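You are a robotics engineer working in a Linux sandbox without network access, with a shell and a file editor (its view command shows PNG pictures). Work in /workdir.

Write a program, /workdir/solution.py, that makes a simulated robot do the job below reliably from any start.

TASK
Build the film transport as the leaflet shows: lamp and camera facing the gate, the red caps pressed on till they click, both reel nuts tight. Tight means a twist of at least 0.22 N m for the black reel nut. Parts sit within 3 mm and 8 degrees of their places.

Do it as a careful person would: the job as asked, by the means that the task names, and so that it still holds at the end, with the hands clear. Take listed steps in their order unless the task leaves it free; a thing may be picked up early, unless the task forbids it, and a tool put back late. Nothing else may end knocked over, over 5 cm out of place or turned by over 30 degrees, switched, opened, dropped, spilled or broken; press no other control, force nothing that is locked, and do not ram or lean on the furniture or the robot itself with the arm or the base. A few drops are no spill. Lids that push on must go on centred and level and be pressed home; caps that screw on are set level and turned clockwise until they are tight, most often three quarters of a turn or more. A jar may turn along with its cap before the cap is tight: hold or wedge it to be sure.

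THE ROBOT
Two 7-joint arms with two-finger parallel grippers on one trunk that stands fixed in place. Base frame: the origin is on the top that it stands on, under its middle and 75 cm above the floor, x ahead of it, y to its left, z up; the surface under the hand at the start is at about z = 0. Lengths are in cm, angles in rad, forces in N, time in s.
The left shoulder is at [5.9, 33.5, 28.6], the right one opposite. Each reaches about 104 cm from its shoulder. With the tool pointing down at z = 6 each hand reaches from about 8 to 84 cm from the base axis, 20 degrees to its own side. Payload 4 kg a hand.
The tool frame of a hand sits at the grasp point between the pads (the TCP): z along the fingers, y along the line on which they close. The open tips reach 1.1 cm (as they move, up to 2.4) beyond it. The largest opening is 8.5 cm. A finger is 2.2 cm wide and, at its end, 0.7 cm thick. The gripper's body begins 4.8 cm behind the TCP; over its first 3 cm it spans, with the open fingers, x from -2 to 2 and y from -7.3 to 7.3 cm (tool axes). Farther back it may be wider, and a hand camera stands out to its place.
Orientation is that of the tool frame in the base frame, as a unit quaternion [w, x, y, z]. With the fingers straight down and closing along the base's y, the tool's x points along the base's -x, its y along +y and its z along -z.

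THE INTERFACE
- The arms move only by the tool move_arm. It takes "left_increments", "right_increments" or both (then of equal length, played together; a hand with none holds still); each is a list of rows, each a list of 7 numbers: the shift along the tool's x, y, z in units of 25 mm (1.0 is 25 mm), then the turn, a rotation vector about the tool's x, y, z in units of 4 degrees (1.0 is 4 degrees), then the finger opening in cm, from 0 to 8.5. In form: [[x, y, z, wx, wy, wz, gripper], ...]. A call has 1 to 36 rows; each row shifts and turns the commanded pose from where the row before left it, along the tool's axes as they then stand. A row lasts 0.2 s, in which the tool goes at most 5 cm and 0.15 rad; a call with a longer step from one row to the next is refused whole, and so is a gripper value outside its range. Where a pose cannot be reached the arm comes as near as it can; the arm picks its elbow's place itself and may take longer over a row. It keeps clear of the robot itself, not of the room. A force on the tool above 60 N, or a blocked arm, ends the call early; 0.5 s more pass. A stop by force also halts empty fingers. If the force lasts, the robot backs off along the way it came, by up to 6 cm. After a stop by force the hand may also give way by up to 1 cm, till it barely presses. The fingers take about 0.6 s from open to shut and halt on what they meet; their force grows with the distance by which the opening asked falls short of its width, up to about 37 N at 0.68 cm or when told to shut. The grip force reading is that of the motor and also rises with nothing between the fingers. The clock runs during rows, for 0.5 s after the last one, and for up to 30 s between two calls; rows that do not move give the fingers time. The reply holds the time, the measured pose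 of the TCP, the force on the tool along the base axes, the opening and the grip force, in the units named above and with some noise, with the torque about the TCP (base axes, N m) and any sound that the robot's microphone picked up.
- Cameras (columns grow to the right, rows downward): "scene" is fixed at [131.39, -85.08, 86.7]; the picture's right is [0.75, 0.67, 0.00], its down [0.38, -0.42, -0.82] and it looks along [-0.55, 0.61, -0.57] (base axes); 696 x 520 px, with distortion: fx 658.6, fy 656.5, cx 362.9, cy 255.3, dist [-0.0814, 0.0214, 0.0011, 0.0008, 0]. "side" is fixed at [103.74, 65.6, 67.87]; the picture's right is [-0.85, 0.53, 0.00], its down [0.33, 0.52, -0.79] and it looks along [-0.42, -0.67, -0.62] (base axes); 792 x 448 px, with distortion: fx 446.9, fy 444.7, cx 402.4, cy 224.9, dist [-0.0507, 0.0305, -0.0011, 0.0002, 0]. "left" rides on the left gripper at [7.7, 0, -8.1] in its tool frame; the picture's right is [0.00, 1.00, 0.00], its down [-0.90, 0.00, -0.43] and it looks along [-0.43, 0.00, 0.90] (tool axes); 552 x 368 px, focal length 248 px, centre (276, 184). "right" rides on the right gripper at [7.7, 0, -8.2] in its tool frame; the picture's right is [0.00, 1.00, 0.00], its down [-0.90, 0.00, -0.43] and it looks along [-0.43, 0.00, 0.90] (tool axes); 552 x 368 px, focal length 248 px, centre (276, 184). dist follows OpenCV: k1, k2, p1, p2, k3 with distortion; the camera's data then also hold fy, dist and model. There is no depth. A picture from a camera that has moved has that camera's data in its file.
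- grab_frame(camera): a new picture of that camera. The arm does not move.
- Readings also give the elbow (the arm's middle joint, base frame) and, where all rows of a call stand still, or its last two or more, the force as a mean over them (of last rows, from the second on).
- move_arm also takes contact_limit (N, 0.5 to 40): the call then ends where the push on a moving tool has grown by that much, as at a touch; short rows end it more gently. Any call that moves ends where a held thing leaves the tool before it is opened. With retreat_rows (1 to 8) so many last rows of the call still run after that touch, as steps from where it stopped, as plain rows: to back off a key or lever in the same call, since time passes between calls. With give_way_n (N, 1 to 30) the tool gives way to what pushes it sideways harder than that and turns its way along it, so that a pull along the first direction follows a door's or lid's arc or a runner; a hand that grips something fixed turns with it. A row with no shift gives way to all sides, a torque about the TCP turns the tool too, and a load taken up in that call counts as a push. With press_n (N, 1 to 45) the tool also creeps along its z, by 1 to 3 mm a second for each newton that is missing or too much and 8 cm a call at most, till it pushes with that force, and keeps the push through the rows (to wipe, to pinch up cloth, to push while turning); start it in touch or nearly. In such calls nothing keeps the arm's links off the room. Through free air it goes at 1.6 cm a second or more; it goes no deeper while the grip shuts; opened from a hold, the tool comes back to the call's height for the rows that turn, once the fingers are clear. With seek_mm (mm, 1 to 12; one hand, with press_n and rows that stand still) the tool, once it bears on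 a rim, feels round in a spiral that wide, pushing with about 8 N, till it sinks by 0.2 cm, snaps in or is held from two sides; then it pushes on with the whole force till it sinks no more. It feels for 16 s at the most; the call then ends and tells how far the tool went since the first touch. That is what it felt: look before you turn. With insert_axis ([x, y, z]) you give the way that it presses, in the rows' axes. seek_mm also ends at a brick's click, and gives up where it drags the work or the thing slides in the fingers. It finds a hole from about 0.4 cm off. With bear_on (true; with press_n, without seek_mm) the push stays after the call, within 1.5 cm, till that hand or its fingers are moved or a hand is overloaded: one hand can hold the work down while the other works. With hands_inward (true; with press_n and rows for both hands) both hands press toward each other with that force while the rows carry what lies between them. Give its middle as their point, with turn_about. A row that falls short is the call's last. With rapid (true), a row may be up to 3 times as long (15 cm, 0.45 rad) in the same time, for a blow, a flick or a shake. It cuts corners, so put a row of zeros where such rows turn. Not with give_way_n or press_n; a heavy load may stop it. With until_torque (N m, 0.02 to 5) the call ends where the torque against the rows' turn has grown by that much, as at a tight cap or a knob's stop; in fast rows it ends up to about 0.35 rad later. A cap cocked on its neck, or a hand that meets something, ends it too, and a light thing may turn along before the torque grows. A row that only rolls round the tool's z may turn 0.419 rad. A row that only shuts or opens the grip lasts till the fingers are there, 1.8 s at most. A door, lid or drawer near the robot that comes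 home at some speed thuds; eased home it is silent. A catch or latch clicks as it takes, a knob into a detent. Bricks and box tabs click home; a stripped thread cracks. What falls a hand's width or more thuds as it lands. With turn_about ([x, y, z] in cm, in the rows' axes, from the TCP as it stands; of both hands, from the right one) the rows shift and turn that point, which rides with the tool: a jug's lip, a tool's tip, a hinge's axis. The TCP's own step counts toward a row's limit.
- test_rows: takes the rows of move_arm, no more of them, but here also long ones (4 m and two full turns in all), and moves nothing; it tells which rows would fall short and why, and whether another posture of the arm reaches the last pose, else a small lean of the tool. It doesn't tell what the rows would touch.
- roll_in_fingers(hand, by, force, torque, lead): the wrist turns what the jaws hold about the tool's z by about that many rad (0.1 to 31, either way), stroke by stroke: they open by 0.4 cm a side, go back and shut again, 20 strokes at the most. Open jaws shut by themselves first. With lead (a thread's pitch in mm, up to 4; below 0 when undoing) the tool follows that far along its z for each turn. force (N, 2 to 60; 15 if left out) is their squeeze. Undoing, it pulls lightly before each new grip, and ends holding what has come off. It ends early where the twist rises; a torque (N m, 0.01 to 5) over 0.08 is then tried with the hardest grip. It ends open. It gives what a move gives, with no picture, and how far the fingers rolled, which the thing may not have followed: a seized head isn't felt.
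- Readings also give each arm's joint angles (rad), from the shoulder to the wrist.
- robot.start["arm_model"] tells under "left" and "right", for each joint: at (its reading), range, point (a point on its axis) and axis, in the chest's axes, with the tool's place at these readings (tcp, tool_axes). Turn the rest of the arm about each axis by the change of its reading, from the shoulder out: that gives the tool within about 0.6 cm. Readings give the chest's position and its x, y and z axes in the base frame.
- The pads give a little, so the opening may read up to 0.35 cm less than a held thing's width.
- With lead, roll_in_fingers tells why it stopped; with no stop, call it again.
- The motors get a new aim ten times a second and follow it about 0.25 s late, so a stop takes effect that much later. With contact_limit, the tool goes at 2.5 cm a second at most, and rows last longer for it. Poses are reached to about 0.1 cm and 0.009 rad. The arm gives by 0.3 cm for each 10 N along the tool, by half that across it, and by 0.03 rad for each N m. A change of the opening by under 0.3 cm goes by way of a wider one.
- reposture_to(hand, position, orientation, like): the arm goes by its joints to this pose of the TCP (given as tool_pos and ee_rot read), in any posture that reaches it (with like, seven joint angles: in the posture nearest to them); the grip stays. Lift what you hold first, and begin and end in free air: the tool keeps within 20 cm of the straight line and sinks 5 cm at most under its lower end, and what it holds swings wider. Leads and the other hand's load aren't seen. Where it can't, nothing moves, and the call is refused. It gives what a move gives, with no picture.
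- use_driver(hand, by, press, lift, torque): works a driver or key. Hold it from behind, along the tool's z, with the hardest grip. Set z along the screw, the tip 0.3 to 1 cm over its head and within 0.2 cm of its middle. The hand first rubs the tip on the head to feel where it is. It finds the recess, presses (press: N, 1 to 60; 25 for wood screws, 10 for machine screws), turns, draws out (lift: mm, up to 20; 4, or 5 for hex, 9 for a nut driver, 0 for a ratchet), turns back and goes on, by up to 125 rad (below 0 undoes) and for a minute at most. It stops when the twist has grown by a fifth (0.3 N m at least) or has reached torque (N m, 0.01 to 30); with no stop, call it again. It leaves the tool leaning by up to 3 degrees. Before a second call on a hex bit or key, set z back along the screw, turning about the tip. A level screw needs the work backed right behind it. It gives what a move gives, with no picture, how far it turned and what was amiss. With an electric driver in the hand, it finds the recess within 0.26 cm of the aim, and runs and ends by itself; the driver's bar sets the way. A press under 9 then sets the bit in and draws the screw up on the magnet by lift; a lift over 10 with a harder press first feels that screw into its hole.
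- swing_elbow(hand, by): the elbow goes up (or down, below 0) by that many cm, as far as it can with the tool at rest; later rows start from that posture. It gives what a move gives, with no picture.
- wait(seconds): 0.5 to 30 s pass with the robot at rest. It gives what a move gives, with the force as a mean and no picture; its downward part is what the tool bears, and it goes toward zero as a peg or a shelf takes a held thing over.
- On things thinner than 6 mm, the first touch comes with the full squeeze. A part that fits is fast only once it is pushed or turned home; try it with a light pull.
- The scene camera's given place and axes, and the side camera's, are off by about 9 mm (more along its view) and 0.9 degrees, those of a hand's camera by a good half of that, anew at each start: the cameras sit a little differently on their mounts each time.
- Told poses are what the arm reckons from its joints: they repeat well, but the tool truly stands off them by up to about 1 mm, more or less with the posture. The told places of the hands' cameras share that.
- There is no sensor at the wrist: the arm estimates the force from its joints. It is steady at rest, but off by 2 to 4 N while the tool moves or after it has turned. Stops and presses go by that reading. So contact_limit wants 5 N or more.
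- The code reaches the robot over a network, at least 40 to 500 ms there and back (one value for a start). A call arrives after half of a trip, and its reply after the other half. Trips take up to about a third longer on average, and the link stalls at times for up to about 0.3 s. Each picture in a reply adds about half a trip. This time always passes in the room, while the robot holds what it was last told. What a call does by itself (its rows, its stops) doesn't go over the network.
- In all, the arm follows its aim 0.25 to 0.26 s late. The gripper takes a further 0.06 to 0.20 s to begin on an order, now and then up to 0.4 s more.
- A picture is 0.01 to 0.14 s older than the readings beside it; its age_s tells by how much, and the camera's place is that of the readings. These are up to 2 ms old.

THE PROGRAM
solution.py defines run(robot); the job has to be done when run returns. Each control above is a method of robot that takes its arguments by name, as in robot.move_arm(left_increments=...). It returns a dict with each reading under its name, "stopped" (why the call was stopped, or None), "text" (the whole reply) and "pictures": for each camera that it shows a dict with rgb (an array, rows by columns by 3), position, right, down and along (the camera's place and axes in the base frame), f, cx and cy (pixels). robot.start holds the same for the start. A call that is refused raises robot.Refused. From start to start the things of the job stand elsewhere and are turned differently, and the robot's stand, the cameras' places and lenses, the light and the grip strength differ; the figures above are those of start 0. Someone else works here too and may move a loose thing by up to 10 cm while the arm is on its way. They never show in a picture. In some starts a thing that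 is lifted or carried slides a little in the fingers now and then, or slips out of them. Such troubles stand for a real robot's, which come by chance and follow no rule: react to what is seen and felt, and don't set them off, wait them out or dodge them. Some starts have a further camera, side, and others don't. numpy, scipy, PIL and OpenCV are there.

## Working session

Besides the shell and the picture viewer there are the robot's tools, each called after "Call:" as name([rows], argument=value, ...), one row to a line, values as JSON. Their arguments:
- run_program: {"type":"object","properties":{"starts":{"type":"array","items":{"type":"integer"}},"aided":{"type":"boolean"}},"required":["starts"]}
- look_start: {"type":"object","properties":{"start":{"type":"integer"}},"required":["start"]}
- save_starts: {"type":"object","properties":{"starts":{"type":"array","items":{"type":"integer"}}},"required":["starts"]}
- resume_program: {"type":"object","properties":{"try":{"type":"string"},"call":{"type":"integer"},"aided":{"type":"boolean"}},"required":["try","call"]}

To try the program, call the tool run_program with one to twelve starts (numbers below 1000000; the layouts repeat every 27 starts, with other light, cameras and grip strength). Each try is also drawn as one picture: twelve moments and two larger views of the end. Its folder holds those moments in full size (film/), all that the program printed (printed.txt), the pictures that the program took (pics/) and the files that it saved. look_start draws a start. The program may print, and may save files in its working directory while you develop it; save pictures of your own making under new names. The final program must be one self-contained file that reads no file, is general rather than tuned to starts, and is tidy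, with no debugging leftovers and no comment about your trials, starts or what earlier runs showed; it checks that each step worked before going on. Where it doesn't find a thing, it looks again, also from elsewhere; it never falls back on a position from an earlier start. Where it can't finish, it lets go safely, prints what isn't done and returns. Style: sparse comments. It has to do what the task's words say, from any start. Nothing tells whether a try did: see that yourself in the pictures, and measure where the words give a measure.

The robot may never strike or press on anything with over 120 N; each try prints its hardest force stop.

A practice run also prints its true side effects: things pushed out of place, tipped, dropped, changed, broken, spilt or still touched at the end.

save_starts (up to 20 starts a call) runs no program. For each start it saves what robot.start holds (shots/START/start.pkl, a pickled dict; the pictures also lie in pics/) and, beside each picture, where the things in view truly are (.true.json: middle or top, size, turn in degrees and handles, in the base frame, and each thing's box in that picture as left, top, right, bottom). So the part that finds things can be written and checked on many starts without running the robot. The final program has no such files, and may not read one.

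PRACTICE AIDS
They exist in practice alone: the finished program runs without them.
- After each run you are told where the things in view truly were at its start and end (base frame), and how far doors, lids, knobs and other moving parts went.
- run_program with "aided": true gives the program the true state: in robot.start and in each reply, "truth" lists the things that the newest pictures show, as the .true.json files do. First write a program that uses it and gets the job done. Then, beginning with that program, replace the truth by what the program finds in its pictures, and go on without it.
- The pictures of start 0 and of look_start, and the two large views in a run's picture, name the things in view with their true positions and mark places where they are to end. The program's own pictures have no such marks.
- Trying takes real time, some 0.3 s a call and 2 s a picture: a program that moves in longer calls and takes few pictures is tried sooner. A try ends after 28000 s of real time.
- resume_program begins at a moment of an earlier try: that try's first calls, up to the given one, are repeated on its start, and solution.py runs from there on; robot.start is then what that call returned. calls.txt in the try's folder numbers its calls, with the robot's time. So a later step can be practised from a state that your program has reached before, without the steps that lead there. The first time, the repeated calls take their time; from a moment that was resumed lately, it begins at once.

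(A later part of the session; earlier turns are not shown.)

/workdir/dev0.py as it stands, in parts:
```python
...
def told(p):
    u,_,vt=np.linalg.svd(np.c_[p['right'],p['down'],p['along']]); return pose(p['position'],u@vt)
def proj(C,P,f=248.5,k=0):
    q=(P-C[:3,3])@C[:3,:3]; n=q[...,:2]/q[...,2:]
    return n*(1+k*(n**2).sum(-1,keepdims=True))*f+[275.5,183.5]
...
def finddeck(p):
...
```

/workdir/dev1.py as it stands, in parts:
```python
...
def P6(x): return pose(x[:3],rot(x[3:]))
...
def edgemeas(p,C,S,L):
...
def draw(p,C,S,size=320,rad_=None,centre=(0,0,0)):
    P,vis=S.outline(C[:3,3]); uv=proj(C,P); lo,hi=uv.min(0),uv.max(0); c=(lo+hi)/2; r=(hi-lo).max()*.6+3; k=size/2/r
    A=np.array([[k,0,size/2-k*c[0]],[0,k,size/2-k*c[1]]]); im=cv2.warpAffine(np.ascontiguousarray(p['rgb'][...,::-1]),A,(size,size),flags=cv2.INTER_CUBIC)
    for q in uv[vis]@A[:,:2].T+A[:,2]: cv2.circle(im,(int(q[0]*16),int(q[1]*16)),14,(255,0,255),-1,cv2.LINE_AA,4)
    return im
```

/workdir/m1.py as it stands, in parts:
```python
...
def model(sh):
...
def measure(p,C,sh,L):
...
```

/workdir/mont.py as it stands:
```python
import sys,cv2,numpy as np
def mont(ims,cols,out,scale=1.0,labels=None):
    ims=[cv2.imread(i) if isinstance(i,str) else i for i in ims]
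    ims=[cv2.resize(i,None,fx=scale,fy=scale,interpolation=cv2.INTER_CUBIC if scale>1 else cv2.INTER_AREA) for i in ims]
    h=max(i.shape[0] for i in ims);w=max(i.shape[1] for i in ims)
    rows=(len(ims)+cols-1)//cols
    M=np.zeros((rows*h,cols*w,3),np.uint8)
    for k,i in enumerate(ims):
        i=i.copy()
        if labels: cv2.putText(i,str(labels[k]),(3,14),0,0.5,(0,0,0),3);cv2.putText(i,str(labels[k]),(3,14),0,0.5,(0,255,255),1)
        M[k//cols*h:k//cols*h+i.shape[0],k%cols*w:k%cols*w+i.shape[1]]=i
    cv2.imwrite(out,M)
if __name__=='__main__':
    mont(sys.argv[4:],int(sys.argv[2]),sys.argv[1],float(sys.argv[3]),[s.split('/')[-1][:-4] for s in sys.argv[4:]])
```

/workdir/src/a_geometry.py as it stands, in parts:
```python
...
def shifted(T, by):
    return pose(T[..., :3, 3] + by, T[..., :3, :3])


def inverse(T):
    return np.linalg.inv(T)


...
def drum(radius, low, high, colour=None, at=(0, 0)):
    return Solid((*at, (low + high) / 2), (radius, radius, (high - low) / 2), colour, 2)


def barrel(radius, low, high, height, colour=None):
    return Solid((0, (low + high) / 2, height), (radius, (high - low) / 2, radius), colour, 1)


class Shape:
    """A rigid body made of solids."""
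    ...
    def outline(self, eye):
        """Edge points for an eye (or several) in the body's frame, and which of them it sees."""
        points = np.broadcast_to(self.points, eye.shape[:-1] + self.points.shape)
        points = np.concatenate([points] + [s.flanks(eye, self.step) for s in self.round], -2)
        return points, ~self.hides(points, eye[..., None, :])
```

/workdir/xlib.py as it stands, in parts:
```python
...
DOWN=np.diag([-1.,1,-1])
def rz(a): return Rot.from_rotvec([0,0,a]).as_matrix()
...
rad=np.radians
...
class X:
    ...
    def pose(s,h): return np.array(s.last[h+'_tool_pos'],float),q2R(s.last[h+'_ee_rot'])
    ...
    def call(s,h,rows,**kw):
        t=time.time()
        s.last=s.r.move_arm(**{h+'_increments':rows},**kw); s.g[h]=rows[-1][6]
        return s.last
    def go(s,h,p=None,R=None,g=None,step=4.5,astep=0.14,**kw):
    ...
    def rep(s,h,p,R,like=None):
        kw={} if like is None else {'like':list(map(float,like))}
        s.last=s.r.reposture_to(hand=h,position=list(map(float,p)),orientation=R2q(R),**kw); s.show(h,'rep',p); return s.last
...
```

View /workdir/v/a.png

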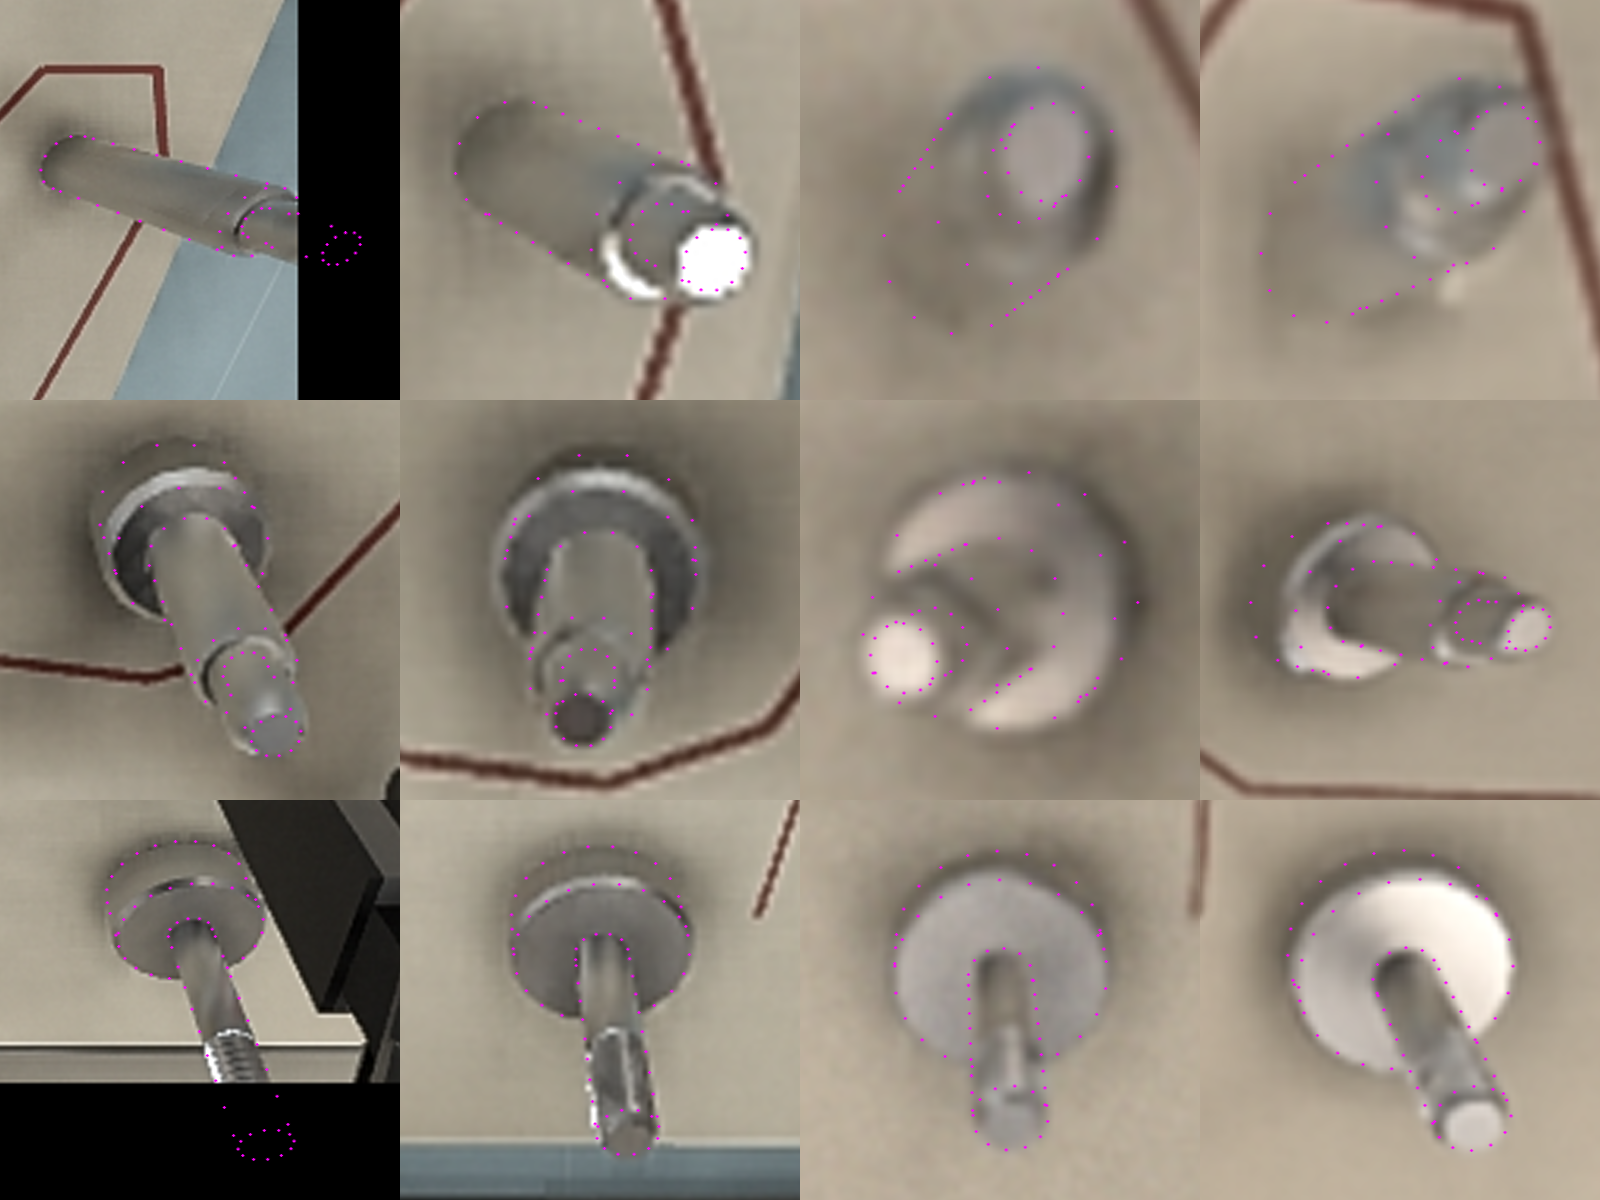

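```bash
cd /workdir
cat > m3.py <<'EOF'
exec(open('dev1.py').read())
import m1
sh=np.array([-3.899,12.435,6.381,14.172,7.895,13.47,7.897,11.86,2.67,8.338,2.169,7.029,2.782,2.537,-8.199,-4.728,1.736,1.635,3.912,2.436,6.054,8.735,1.736])*1.002
PM=m1.model(sh)[0]
inst={}
for run in ['005_start2']+['006_start%d'%s for s in (0,1,7,15,25,26)]:
    D=pickle.load(open(f'runs/{run}/data.pkl','rb'))
    for h in('right','left'):
        V=[p for hh,t,p,r in D['pics'] if t=='cal' and hh==h]
        if run[2]=='5' and h=='left': continue
        d0=finddeck(V[0]); W=[]
        for p in V:
            C=shifted(told(p),-finddeck(p))
            for L in (10,6,3,2):
                i,q,n=m1.measure(p,C,sh,L)
                r=least_squares(lambda x:np.r_[((proj(C@P6(x),PM[i])-q)*n).sum(1),x[:3],x[3:]*100],np.zeros(6),loss='cauchy',f_scale=L/6); C=C@P6(r.x)
            if np.median(abs(r.fun))<.3 and len(i)>80: W.append((p,i,q,n))
        r=least_squares(lambda x:np.concatenate([((proj(shifted(told(p)@P6(x[:6]),-d0-[*x[6:],0]),PM[i])-q)*n).sum(1) for p,i,q,n in W]+[x[:3],x[3:6]*100]),np.zeros(8))
        M=P6(r.x[:6])
        for hh,t,p,rd in D['pics']:
            if hh==h and t not in('cal','survey') and not t.startswith('grip'):
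                C=told(p)@M
                tt=min([a for a in rd.get('truth') or D['truth'] if a['name']==t] or [None],key=lambda a:0 if a is None else np.linalg.norm(np.array(a['centre'])[:2]-rd[h+'_tool_pos'][:2]))
                if tt and np.linalg.norm(np.array(tt['centre'])[:2]-rd[h+'_tool_pos'][:2])<1: inst.setdefault(t,{}).setdefault((run,tuple(tt['centre']),tt['yaw'],tt['tilt']),[]).append((p,C))
            if hh==h and t=='survey' and run[2]=='5':
                inst.setdefault('survey',{}).setdefault(0,[]).append((p,told(p)@M))
            if hh==h and t in('survey','cal') and h=='left':
                inst.setdefault('holder',{}).setdefault(run,[]).append((p,shifted(told(p)@M,-d0-[*r.x[6:],0])))
pickle.dump(inst,open('inst.pkl','wb'))
for k,v in inst.items(): print(k,[(a[0][9:],a[3]) for a in v if isinstance(a,tuple)])
EOF
python3 m3.py
cat > m4.py <<'EOF'
exec(open('dev1.py').read())
inst=pickle.load(open('inst.pkl','rb'))
st=.33
F={'brass spacer':(lambda a:Shape(drum(a[0],-.5,a[1]),drum(a[2],a[1],a[1]),step=st),[.8,.5,.44]),
'white guide roller':(lambda a:Shape(drum(a[0],a[1],1),drum(a[0],-1,-a[1]),drum(a[2],-.9,.9),drum(a[3],1,1),step=st),[1.2,.85,1.05,.44]),
'green cleaning roller':(lambda a:Shape(drum(a[0],-1,a[1]),drum(a[2],a[1],a[1]),drum(a[3],a[1],a[1]),step=st),[1.8,1,.9,.44]),
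'film sprocket':(lambda a:Shape(drum(a[0],-1,a[1]),drum(a[2],a[1],a[1]),step=st),[1.3,1,.44]),
'black reel nut':(lambda a:Shape(drum(a[0],-.7,a[1]),drum(a[2],a[1],a[1]),step=st),[1.8,.7,.44]),
'blue film core':(lambda a:Shape(drum(a[0],-.8,a[1]),drum(a[2],a[1],a[1]),drum(a[3],a[1],a[1]),drum(a[4],a[1],a[1]),step=st),[2.5,.8,2.27,1.5,1.3]),
'reel platter':(lambda a:Shape(drum(a[0],-.95,a[1]),drum(a[2],a[1],a[3]),drum(a[4],a[3],a[3]),step=st),[4.6,-.75,1.25,.95,.44]),
'film gate':(lambda a:Shape(box(a[0],a[1],(-2.3,a[2])),box(a[3],a[4],(a[2],a[2])),step=st),[2.4,1.1,2.3,1.62,.25]),
'lamp house':(lambda a:Shape(box(a[0],a[1],(-2.3,a[2])),barrel(a[3],a[1],a[4],a[5]),*[box((k*a[6]-a[7],k*a[6]+a[7]),a[8],(a[2],a[2])) for k in range(-2,3)],step=st),[1.7,1.3,2.3,1.0,1.9,.9,.55,.11,.95]),
'scanner camera':(lambda a:Shape(box(a[0],a[1],(-2.4,a[2])),barrel(a[3],a[1],a[4],a[5]),barrel(a[8],a[6],a[7],a[5]),step=st),[1.7,1.7,2.4,1.1,5.2,.8,3.2,4.0,1.15]),
'pressure plate':(lambda a:Shape(box(a[0],a[1],(a[2],2.05)),box(a[3],a[4],(-2.05,a[2])),step=st),[1.2,.6,.6,1.55,.15]),
}
ims=[]
for name,(f,a) in F.items():
    a=np.array(a,float); I=[]
    for (run,c,yaw,tilt),V in inst.get(name,{}).items():
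        if tilt not in(0,80): continue
        best=None
        off={'lamp house':-.3,'scanner camera':-1.75}.get(name,0)
        for R in ([rot(Z*rad(yaw+k)) for k in(0,180)] if tilt==0 else [rot(Z*rad(k))@rot(X*rad(80)) for k in range(0,360,15)]):
            T=pose(c,R)@pose([0,off,0]); n=sum(len(edgemeas(p,inverse(T)@C,f(a),3)[0]) for p,C in V)
            if best is None or n>best[0]: best=(n,T)
        if best[0]>20: I.append([best[1],V])
    if not I: continue
    na=len(a)
    for L in (5,4,3,2,1.5,1.5):
        S=f(a); M=[(k,C,edgemeas(p,inverse(T)@C,S,L)) for k,(T,V) in enumerate(I) for p,C in V]
        def res(x):
            S=f(a+x[:na]); out=[]
            for j,(k,C,(i,q,n)) in enumerate(M):
                C=inverse(I[k][0]@P6(x[na+6*k:na+6*k+6]))@shifted(C,x[na+6*len(I):].reshape(-1,3)[j]); out.append(((proj(C,S.outline(C[:3,3])[0][i])-q)*n).sum(1))
            return np.concatenate(out)
        N=na+6*len(I)+3*len(M); r0=res(np.zeros(N));J=np.array([(res(e*1e-5)-r0)/1e-5 for e in np.eye(N)]).T
        w=np.r_[np.ones(na)*(100 if L>4 else 3),np.tile([3,3,3,30,30,10],len(I)),np.ones(3*len(M))*15]; wt=np.ones(len(r0))
        for _ in range(8):
            x=np.linalg.solve(J.T@(J*wt[:,None])+np.diag(w**2),-J.T@(wt*r0)); wt=1/(1+((r0+J@x)/(L/4))**2)
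        a=a+x[:na]; j=0
        for k in range(len(I)):
            I[k][0]=I[k][0]@P6(x[na+6*k:na+6*k+6]); V=[]
            for p,C in I[k][1]: V.append((p,shifted(C,x[na+6*len(I):].reshape(-1,3)[j]))); j+=1
            I[k][1]=V
    print(name,len(I),a)
    for T,V in I[:2 if name[:6] in('lamp h','scanne','pressu','film g','white ') else 1]:
        for p,C in V: ims.append(draw(p,inverse(T)@C,f(a),300))
mont(ims,6,'v/a.png')
EOF
time python3 m4.py
```

```text
survey []
brass spacer [('2', 0), ('0', 0), ('15', 0), ('25', 90)]
film gate [('2', 0), ('15', 19), ('25', 0), ('26', 90)]
black reel nut [('2', 0), ('0', 0), ('1', 0)]
film sprocket [('2', 0), ('0', 29), ('1', 35)]
white guide roller [('2', 0), ('0', 0), ('0', 33), ('1', 32), ('15', 0), ('25', 31), ('25', 90), ('26', 30)]
lamp house [('2', 0), ('7', 72), ('15', 72)]
reel platter [('2', 0), ('1', 11), ('7', 9), ('15', 0), ('25', 0), ('26', 0)]
blue film core [('2', 0), ('1', 24), ('7', 18)]
holder []
yellow film core [('0', 0), ('26', 0)]
pressure plate [('0', 80), ('1', 76), ('7', 64), ('15', 0), ('26', 80)]
scanner camera [('15', 20)]
brass spacer 3 [0.786 0.459 0.43 ]
white guide roller 3 [1.289 0.978 1.293 0.415]
film sprocket 1 [1.366 1.163 0.454]
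black reel nut 2 [1.849 0.184 0.434]
blue film core 1 [2.463 0.931 2.273 1.546 1.304]
reel platter 4 [ 4.617 -0.953  1.209  0.603  0.448]
film gate 2 [2.389 1.076 2.364 1.61  0.225]
lamp house 1 [1.605 1.289 2.327 0.895 1.961 0.785 0.565 0.107 0.95 ]
pressure plate 3 [1.161 0.548 0.687 1.563 0.117]
real	0m5.596s
user	0m7.342s
sys	0m0.250s
```

View /workdir/v/a.png

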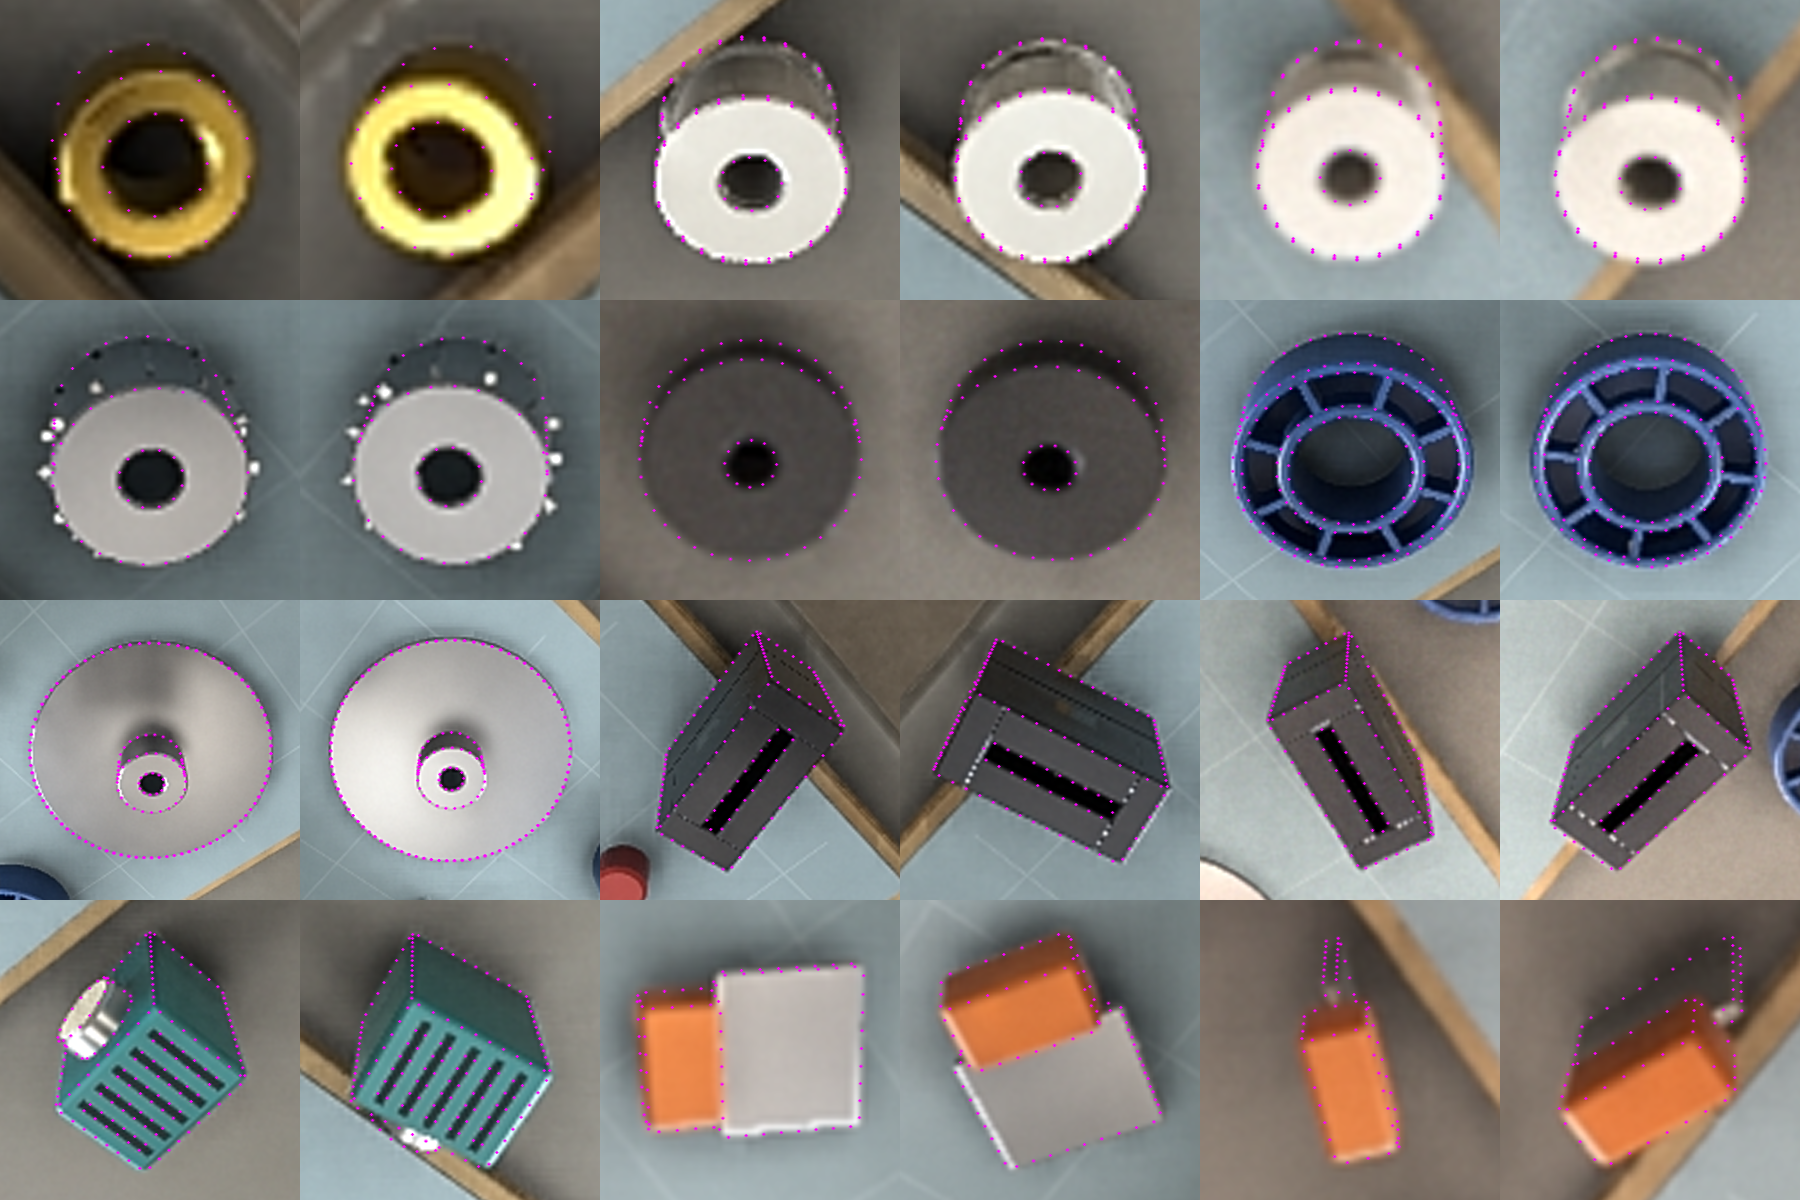

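```bash
cd /workdir && cat > e3.py <<'EOF'
def run(robot):
    x=X(robot); x.show=lambda *a:None; h='right'; R0=rz(rad(180))@DOWN
    x.go(h,[50,-34,34]); x.rep(h,[50,-36,32],R0,like=[0,.4,0,1.4,0,1.3,0])
    c=[np.array([50,-36,32.]),R0]
    def to(p,R,step=4.5):
        rows=x.rows(c[0],c[1],np.array(p,float),R,8.5,step); c[:]=np.array(p,float),R; return rows
    def err():
        p,R=x.pose(h); return np.r_[(p-c[0])*10,Rot.from_matrix(R@c[1].T).as_rotvec()*1000,x.last[h+'_force']]
    S=[[0]*6+[8.5]]
    rng=np.random.default_rng(0); out=[]
    print(err())
    for mode in ('fast','fast+still','fine.5','fine.25','fine1'):
        E=[];E2=[]
        for k in range(7):
            p=np.array([58,-15,18.])+rng.uniform(-5,5,3); R=rz(rng.uniform(-.5,.5))@R0
            if mode[:4]=='fast': rows=to(p,R)+S*(2 if mode!='fast' else 0)
            else:
                d=float(mode[4:]); rows=to(p+[0,0,2*d],R)+to(p,R,d+.001)
            x.call(h,rows); E.append(err()); x.call(h,S*3); E2.append(err())
        out.append(f'{mode} mean {np.mean(E,0)} sd {np.std(E,0)}\n  later {np.mean(E2,0)} sd {np.std(E2,0)}')
    for k in range(8):
        p=c[0]+[.03,0,0]; x.call(h,to(p+[0,0,.4],c[1])+to(p,c[1])+S); out.append(f'bob {err()}')
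    for k in range(8):
        p=c[0]+[0,.03,0]; x.call(h,to(p,c[1])+S); out.append(f'side {err()}')
    for k in range(4):
        p=c[0]+[0,0,-.5]; x.call(h,to(p,c[1],.1)+S,contact_limit=8); out.append(f'slow {err()} {x.last["stopped"]}')
    open('out.txt','w').write('\n'.join(out))
EOF
cat xlib.py e3.py > solution.py
```

```text
(no output)
```

Call:
run_program(starts=[2], aided=true)

```text
start 2: the program ran to its end; ended at 127 s after 92 calls; force stops 0; side effects: none; picture: runs/007_start2/film.png
truly, at the start (base frame, cm): reel platter middle [46.5, -24.8, 2.0], turned 90.0 degrees; yellow film core middle [58.1, 31.3, 1.9], turned 67.0 degrees; brass spacer middle [46.2, 23.0, 1.6], turned -132.0 degrees; white guide roller middle [66.0, -33.4, 1.0], turned -82.0 degrees; reel platter middle [41.5, 33.6, 2.0], turned -136.0 degrees; blue film core middle [36.9, -26.7, 1.9], turned 32.0 degrees; brass spacer middle [76.5, -2.3, 0.5], turned -147.0 degrees; white guide roller middle [62.1, 40.9, 1.0], turned -176.0 degrees; green cleaning roller middle [56.8, 22.2, 2.1], turned -143.0 degrees; film sprocket middle [70.7, -5.6, 2.1], turned 80.0 degrees; film gate middle [74.7, -22.4, 3.4], turned -166.0 degrees; pressure plate middle [63.2, 24.6, 1.6], turned 167.0 degrees; lamp house middle [55.2, -34.3, 2.3], turned 10.0 degrees; scanner camera middle [72.6, 35.3, 3.5], turned -107.0 degrees; black reel nut middle [71.5, -37.7, 0.7], turned -68.0 degrees; black reel nut middle [55.7, 40.8, 0.7], turned 83.0 degrees
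truly, at the end (base frame, cm): reel platter middle [46.5, -24.8, 2.0], turned 90.0 degrees; yellow film core middle [58.1, 31.3, 1.9], turned 67.0 degrees; brass spacer middle [46.2, 23.0, 1.6], turned -132.0 degrees; white guide roller middle [66.0, -33.4, 1.0], turned -82.0 degrees; reel platter middle [41.5, 33.6, 2.0], turned -136.0 degrees; blue film core middle [36.9, -26.7, 1.9], turned 32.0 degrees; brass spacer middle [76.5, -2.3, 0.5], turned -147.0 degrees; white guide roller middle [62.1, 40.9, 1.0], turned -176.0 degrees; green cleaning roller middle [56.8, 22.2, 2.1], turned -143.0 degrees; film sprocket middle [70.7, -5.6, 2.1], turned 80.0 degrees; film gate middle [74.7, -22.4, 3.4], turned -166.0 degrees; pressure plate middle [63.2, 24.6, 1.6], turned 167.0 degrees; lamp house middle [55.2, -34.3, 2.3], turned 10.0 degrees; scanner camera middle [72.6, 35.3, 3.5], turned -107.0 degrees; black reel nut middle [71.5, -37.7, 0.7], turned -68.0 degrees; black reel nut middle [55.7, 40.8, 0.7], turned 83.0 degrees
[ 0.3  0.  -0.3 -6.  -2.   4.   0.2 -1.8 -0.1]
```

```bash
cd /workdir && cat runs/007_start2/out.txt
```

```text
fast mean [ 0.26  0.06 -0.47 -1.68 -1.19  0.15 -0.1  -1.49  0.3 ] sd [0.26 0.37 0.36 1.86 2.78 1.27 0.54 0.32 0.33]
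  later [ 0.1   0.09 -0.31 -0.3  -0.51 -0.8   0.3  -1.03  0.3 ] sd [0.21 0.31 0.12 0.76 2.76 1.9  0.47 0.39 0.52]
fast+still mean [ 0.11  0.05 -0.51  0.49 -0.06  1.33  0.06 -1.2   0.2 ] sd [0.13 0.28 0.28 2.1  1.49 1.91 0.58 0.71 0.68]
  later [ 0.14  0.   -0.54  0.19  0.25  1.05 -0.11 -1.39  0.04] sd [0.08 0.26 0.32 2.75 1.95 2.35 0.77 0.81 0.6 ]
fine.5 mean [ 0.06 -0.05 -0.46 -0.37 -1.58  0.17 -0.04 -1.46  0.89] sd [0.37 0.11 0.12 1.73 2.29 2.71 0.69 0.77 0.76]
  later [ 0.06 -0.03 -0.19  0.27 -2.09  0.17  0.04 -1.49  0.91] sd [0.34 0.12 0.23 2.12 2.55 2.67 0.76 0.66 0.72]
fine.25 mean [-0.04 -0.03 -0.18  0.16 -1.65 -0.49 -0.43 -1.89  0.56] sd [0.19 0.26 0.22 1.47 1.58 2.25 0.79 0.54 0.49]
  later [ 0.03 -0.04 -0.04  0.5  -1.74  0.07 -0.24 -1.84  0.7 ] sd [0.16 0.28 0.27 0.53 1.65 2.5  0.78 0.65 0.58]
fine1 mean [-0.1  -0.18  0.14 -0.24 -0.28  1.37 -0.14 -1.54  1.06] sd [0.13 0.26 0.4  2.25 2.49 2.34 0.58 0.62 0.61]
  later [-0.17 -0.05  0.24 -0.23 -0.04  1.72 -0.29 -1.59  0.97] sd [0.17 0.24 0.13 2.08 2.31 1.92 0.36 0.6  0.62]
bob [-0.31 -0.05 -0.51  2.   -0.13  0.52 -0.6  -1.4   1.4 ]
bob [-0.31  0.15 -0.31  2.   -0.13  0.52 -0.5  -1.   -0.3 ]
bob [-0.41 -0.05 -0.31  2.   -0.13  0.52  0.7  -1.2   2.  ]
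bob [-0.31 -0.25 -0.31  2.   -0.13  0.52 -0.1  -1.    0.6 ]
bob [ 0.39 -0.05 -0.21  2.   -0.13  0.52  0.7  -0.6   0.6 ]
bob [-0.11 -0.15 -0.41  2.   -0.13  0.52  1.   -2.4   0.8 ]
bob [ 0.09 -1.15 -0.21  2.   -0.13  0.52 -0.1  -1.2   0.8 ]
bob [ 0.09 -0.35  0.19  2.   -0.13  0.52 -0.7  -1.4   0.5 ]
side [ 0.09 -0.65  0.29  2.   -0.13  0.52 -0.2  -1.4   0.6 ]
side [ 0.09 -0.95  0.29  2.   -0.13  0.52 -0.3  -1.5   0.8 ]
side [ 0.09  0.25 -0.01  2.   -0.13  0.52  0.1  -0.1   1.3 ]
side [ 0.09 -0.15 -0.01  2.   -0.13  0.52 -0.2  -0.4   0.9 ]
side [ 0.09 -0.45 -0.01  2.   -0.13  0.52  0.3  -0.7   1.1 ]
side [ 0.09 -0.75 -0.01  2.   -0.13  0.52  0.2  -0.9   1.  ]
side [ 0.09 -1.05 -0.01  2.   -0.13  0.52  0.6  -1.1   1.1 ]
side [ 0.29  0.15 -0.01  2.   -0.13  0.52 -0.2  -1.5   2.  ]
slow [-0.01 -0.15  0.19  2.   -0.13  0.52  0.4   1.2  -1.7 ] None
slow [ 0.19 -0.35  0.19  2.   -0.13  0.52  0.1  -0.5   0.4 ] None
slow [ 0.09 -0.35 -0.21  2.   -0.13  0.52 -0.9  -0.4   1.1 ] None
slow [ 0.29 -0.25 -0.21  2.   -0.13  0.52  1.   -0.7  -0.4 ] None
```

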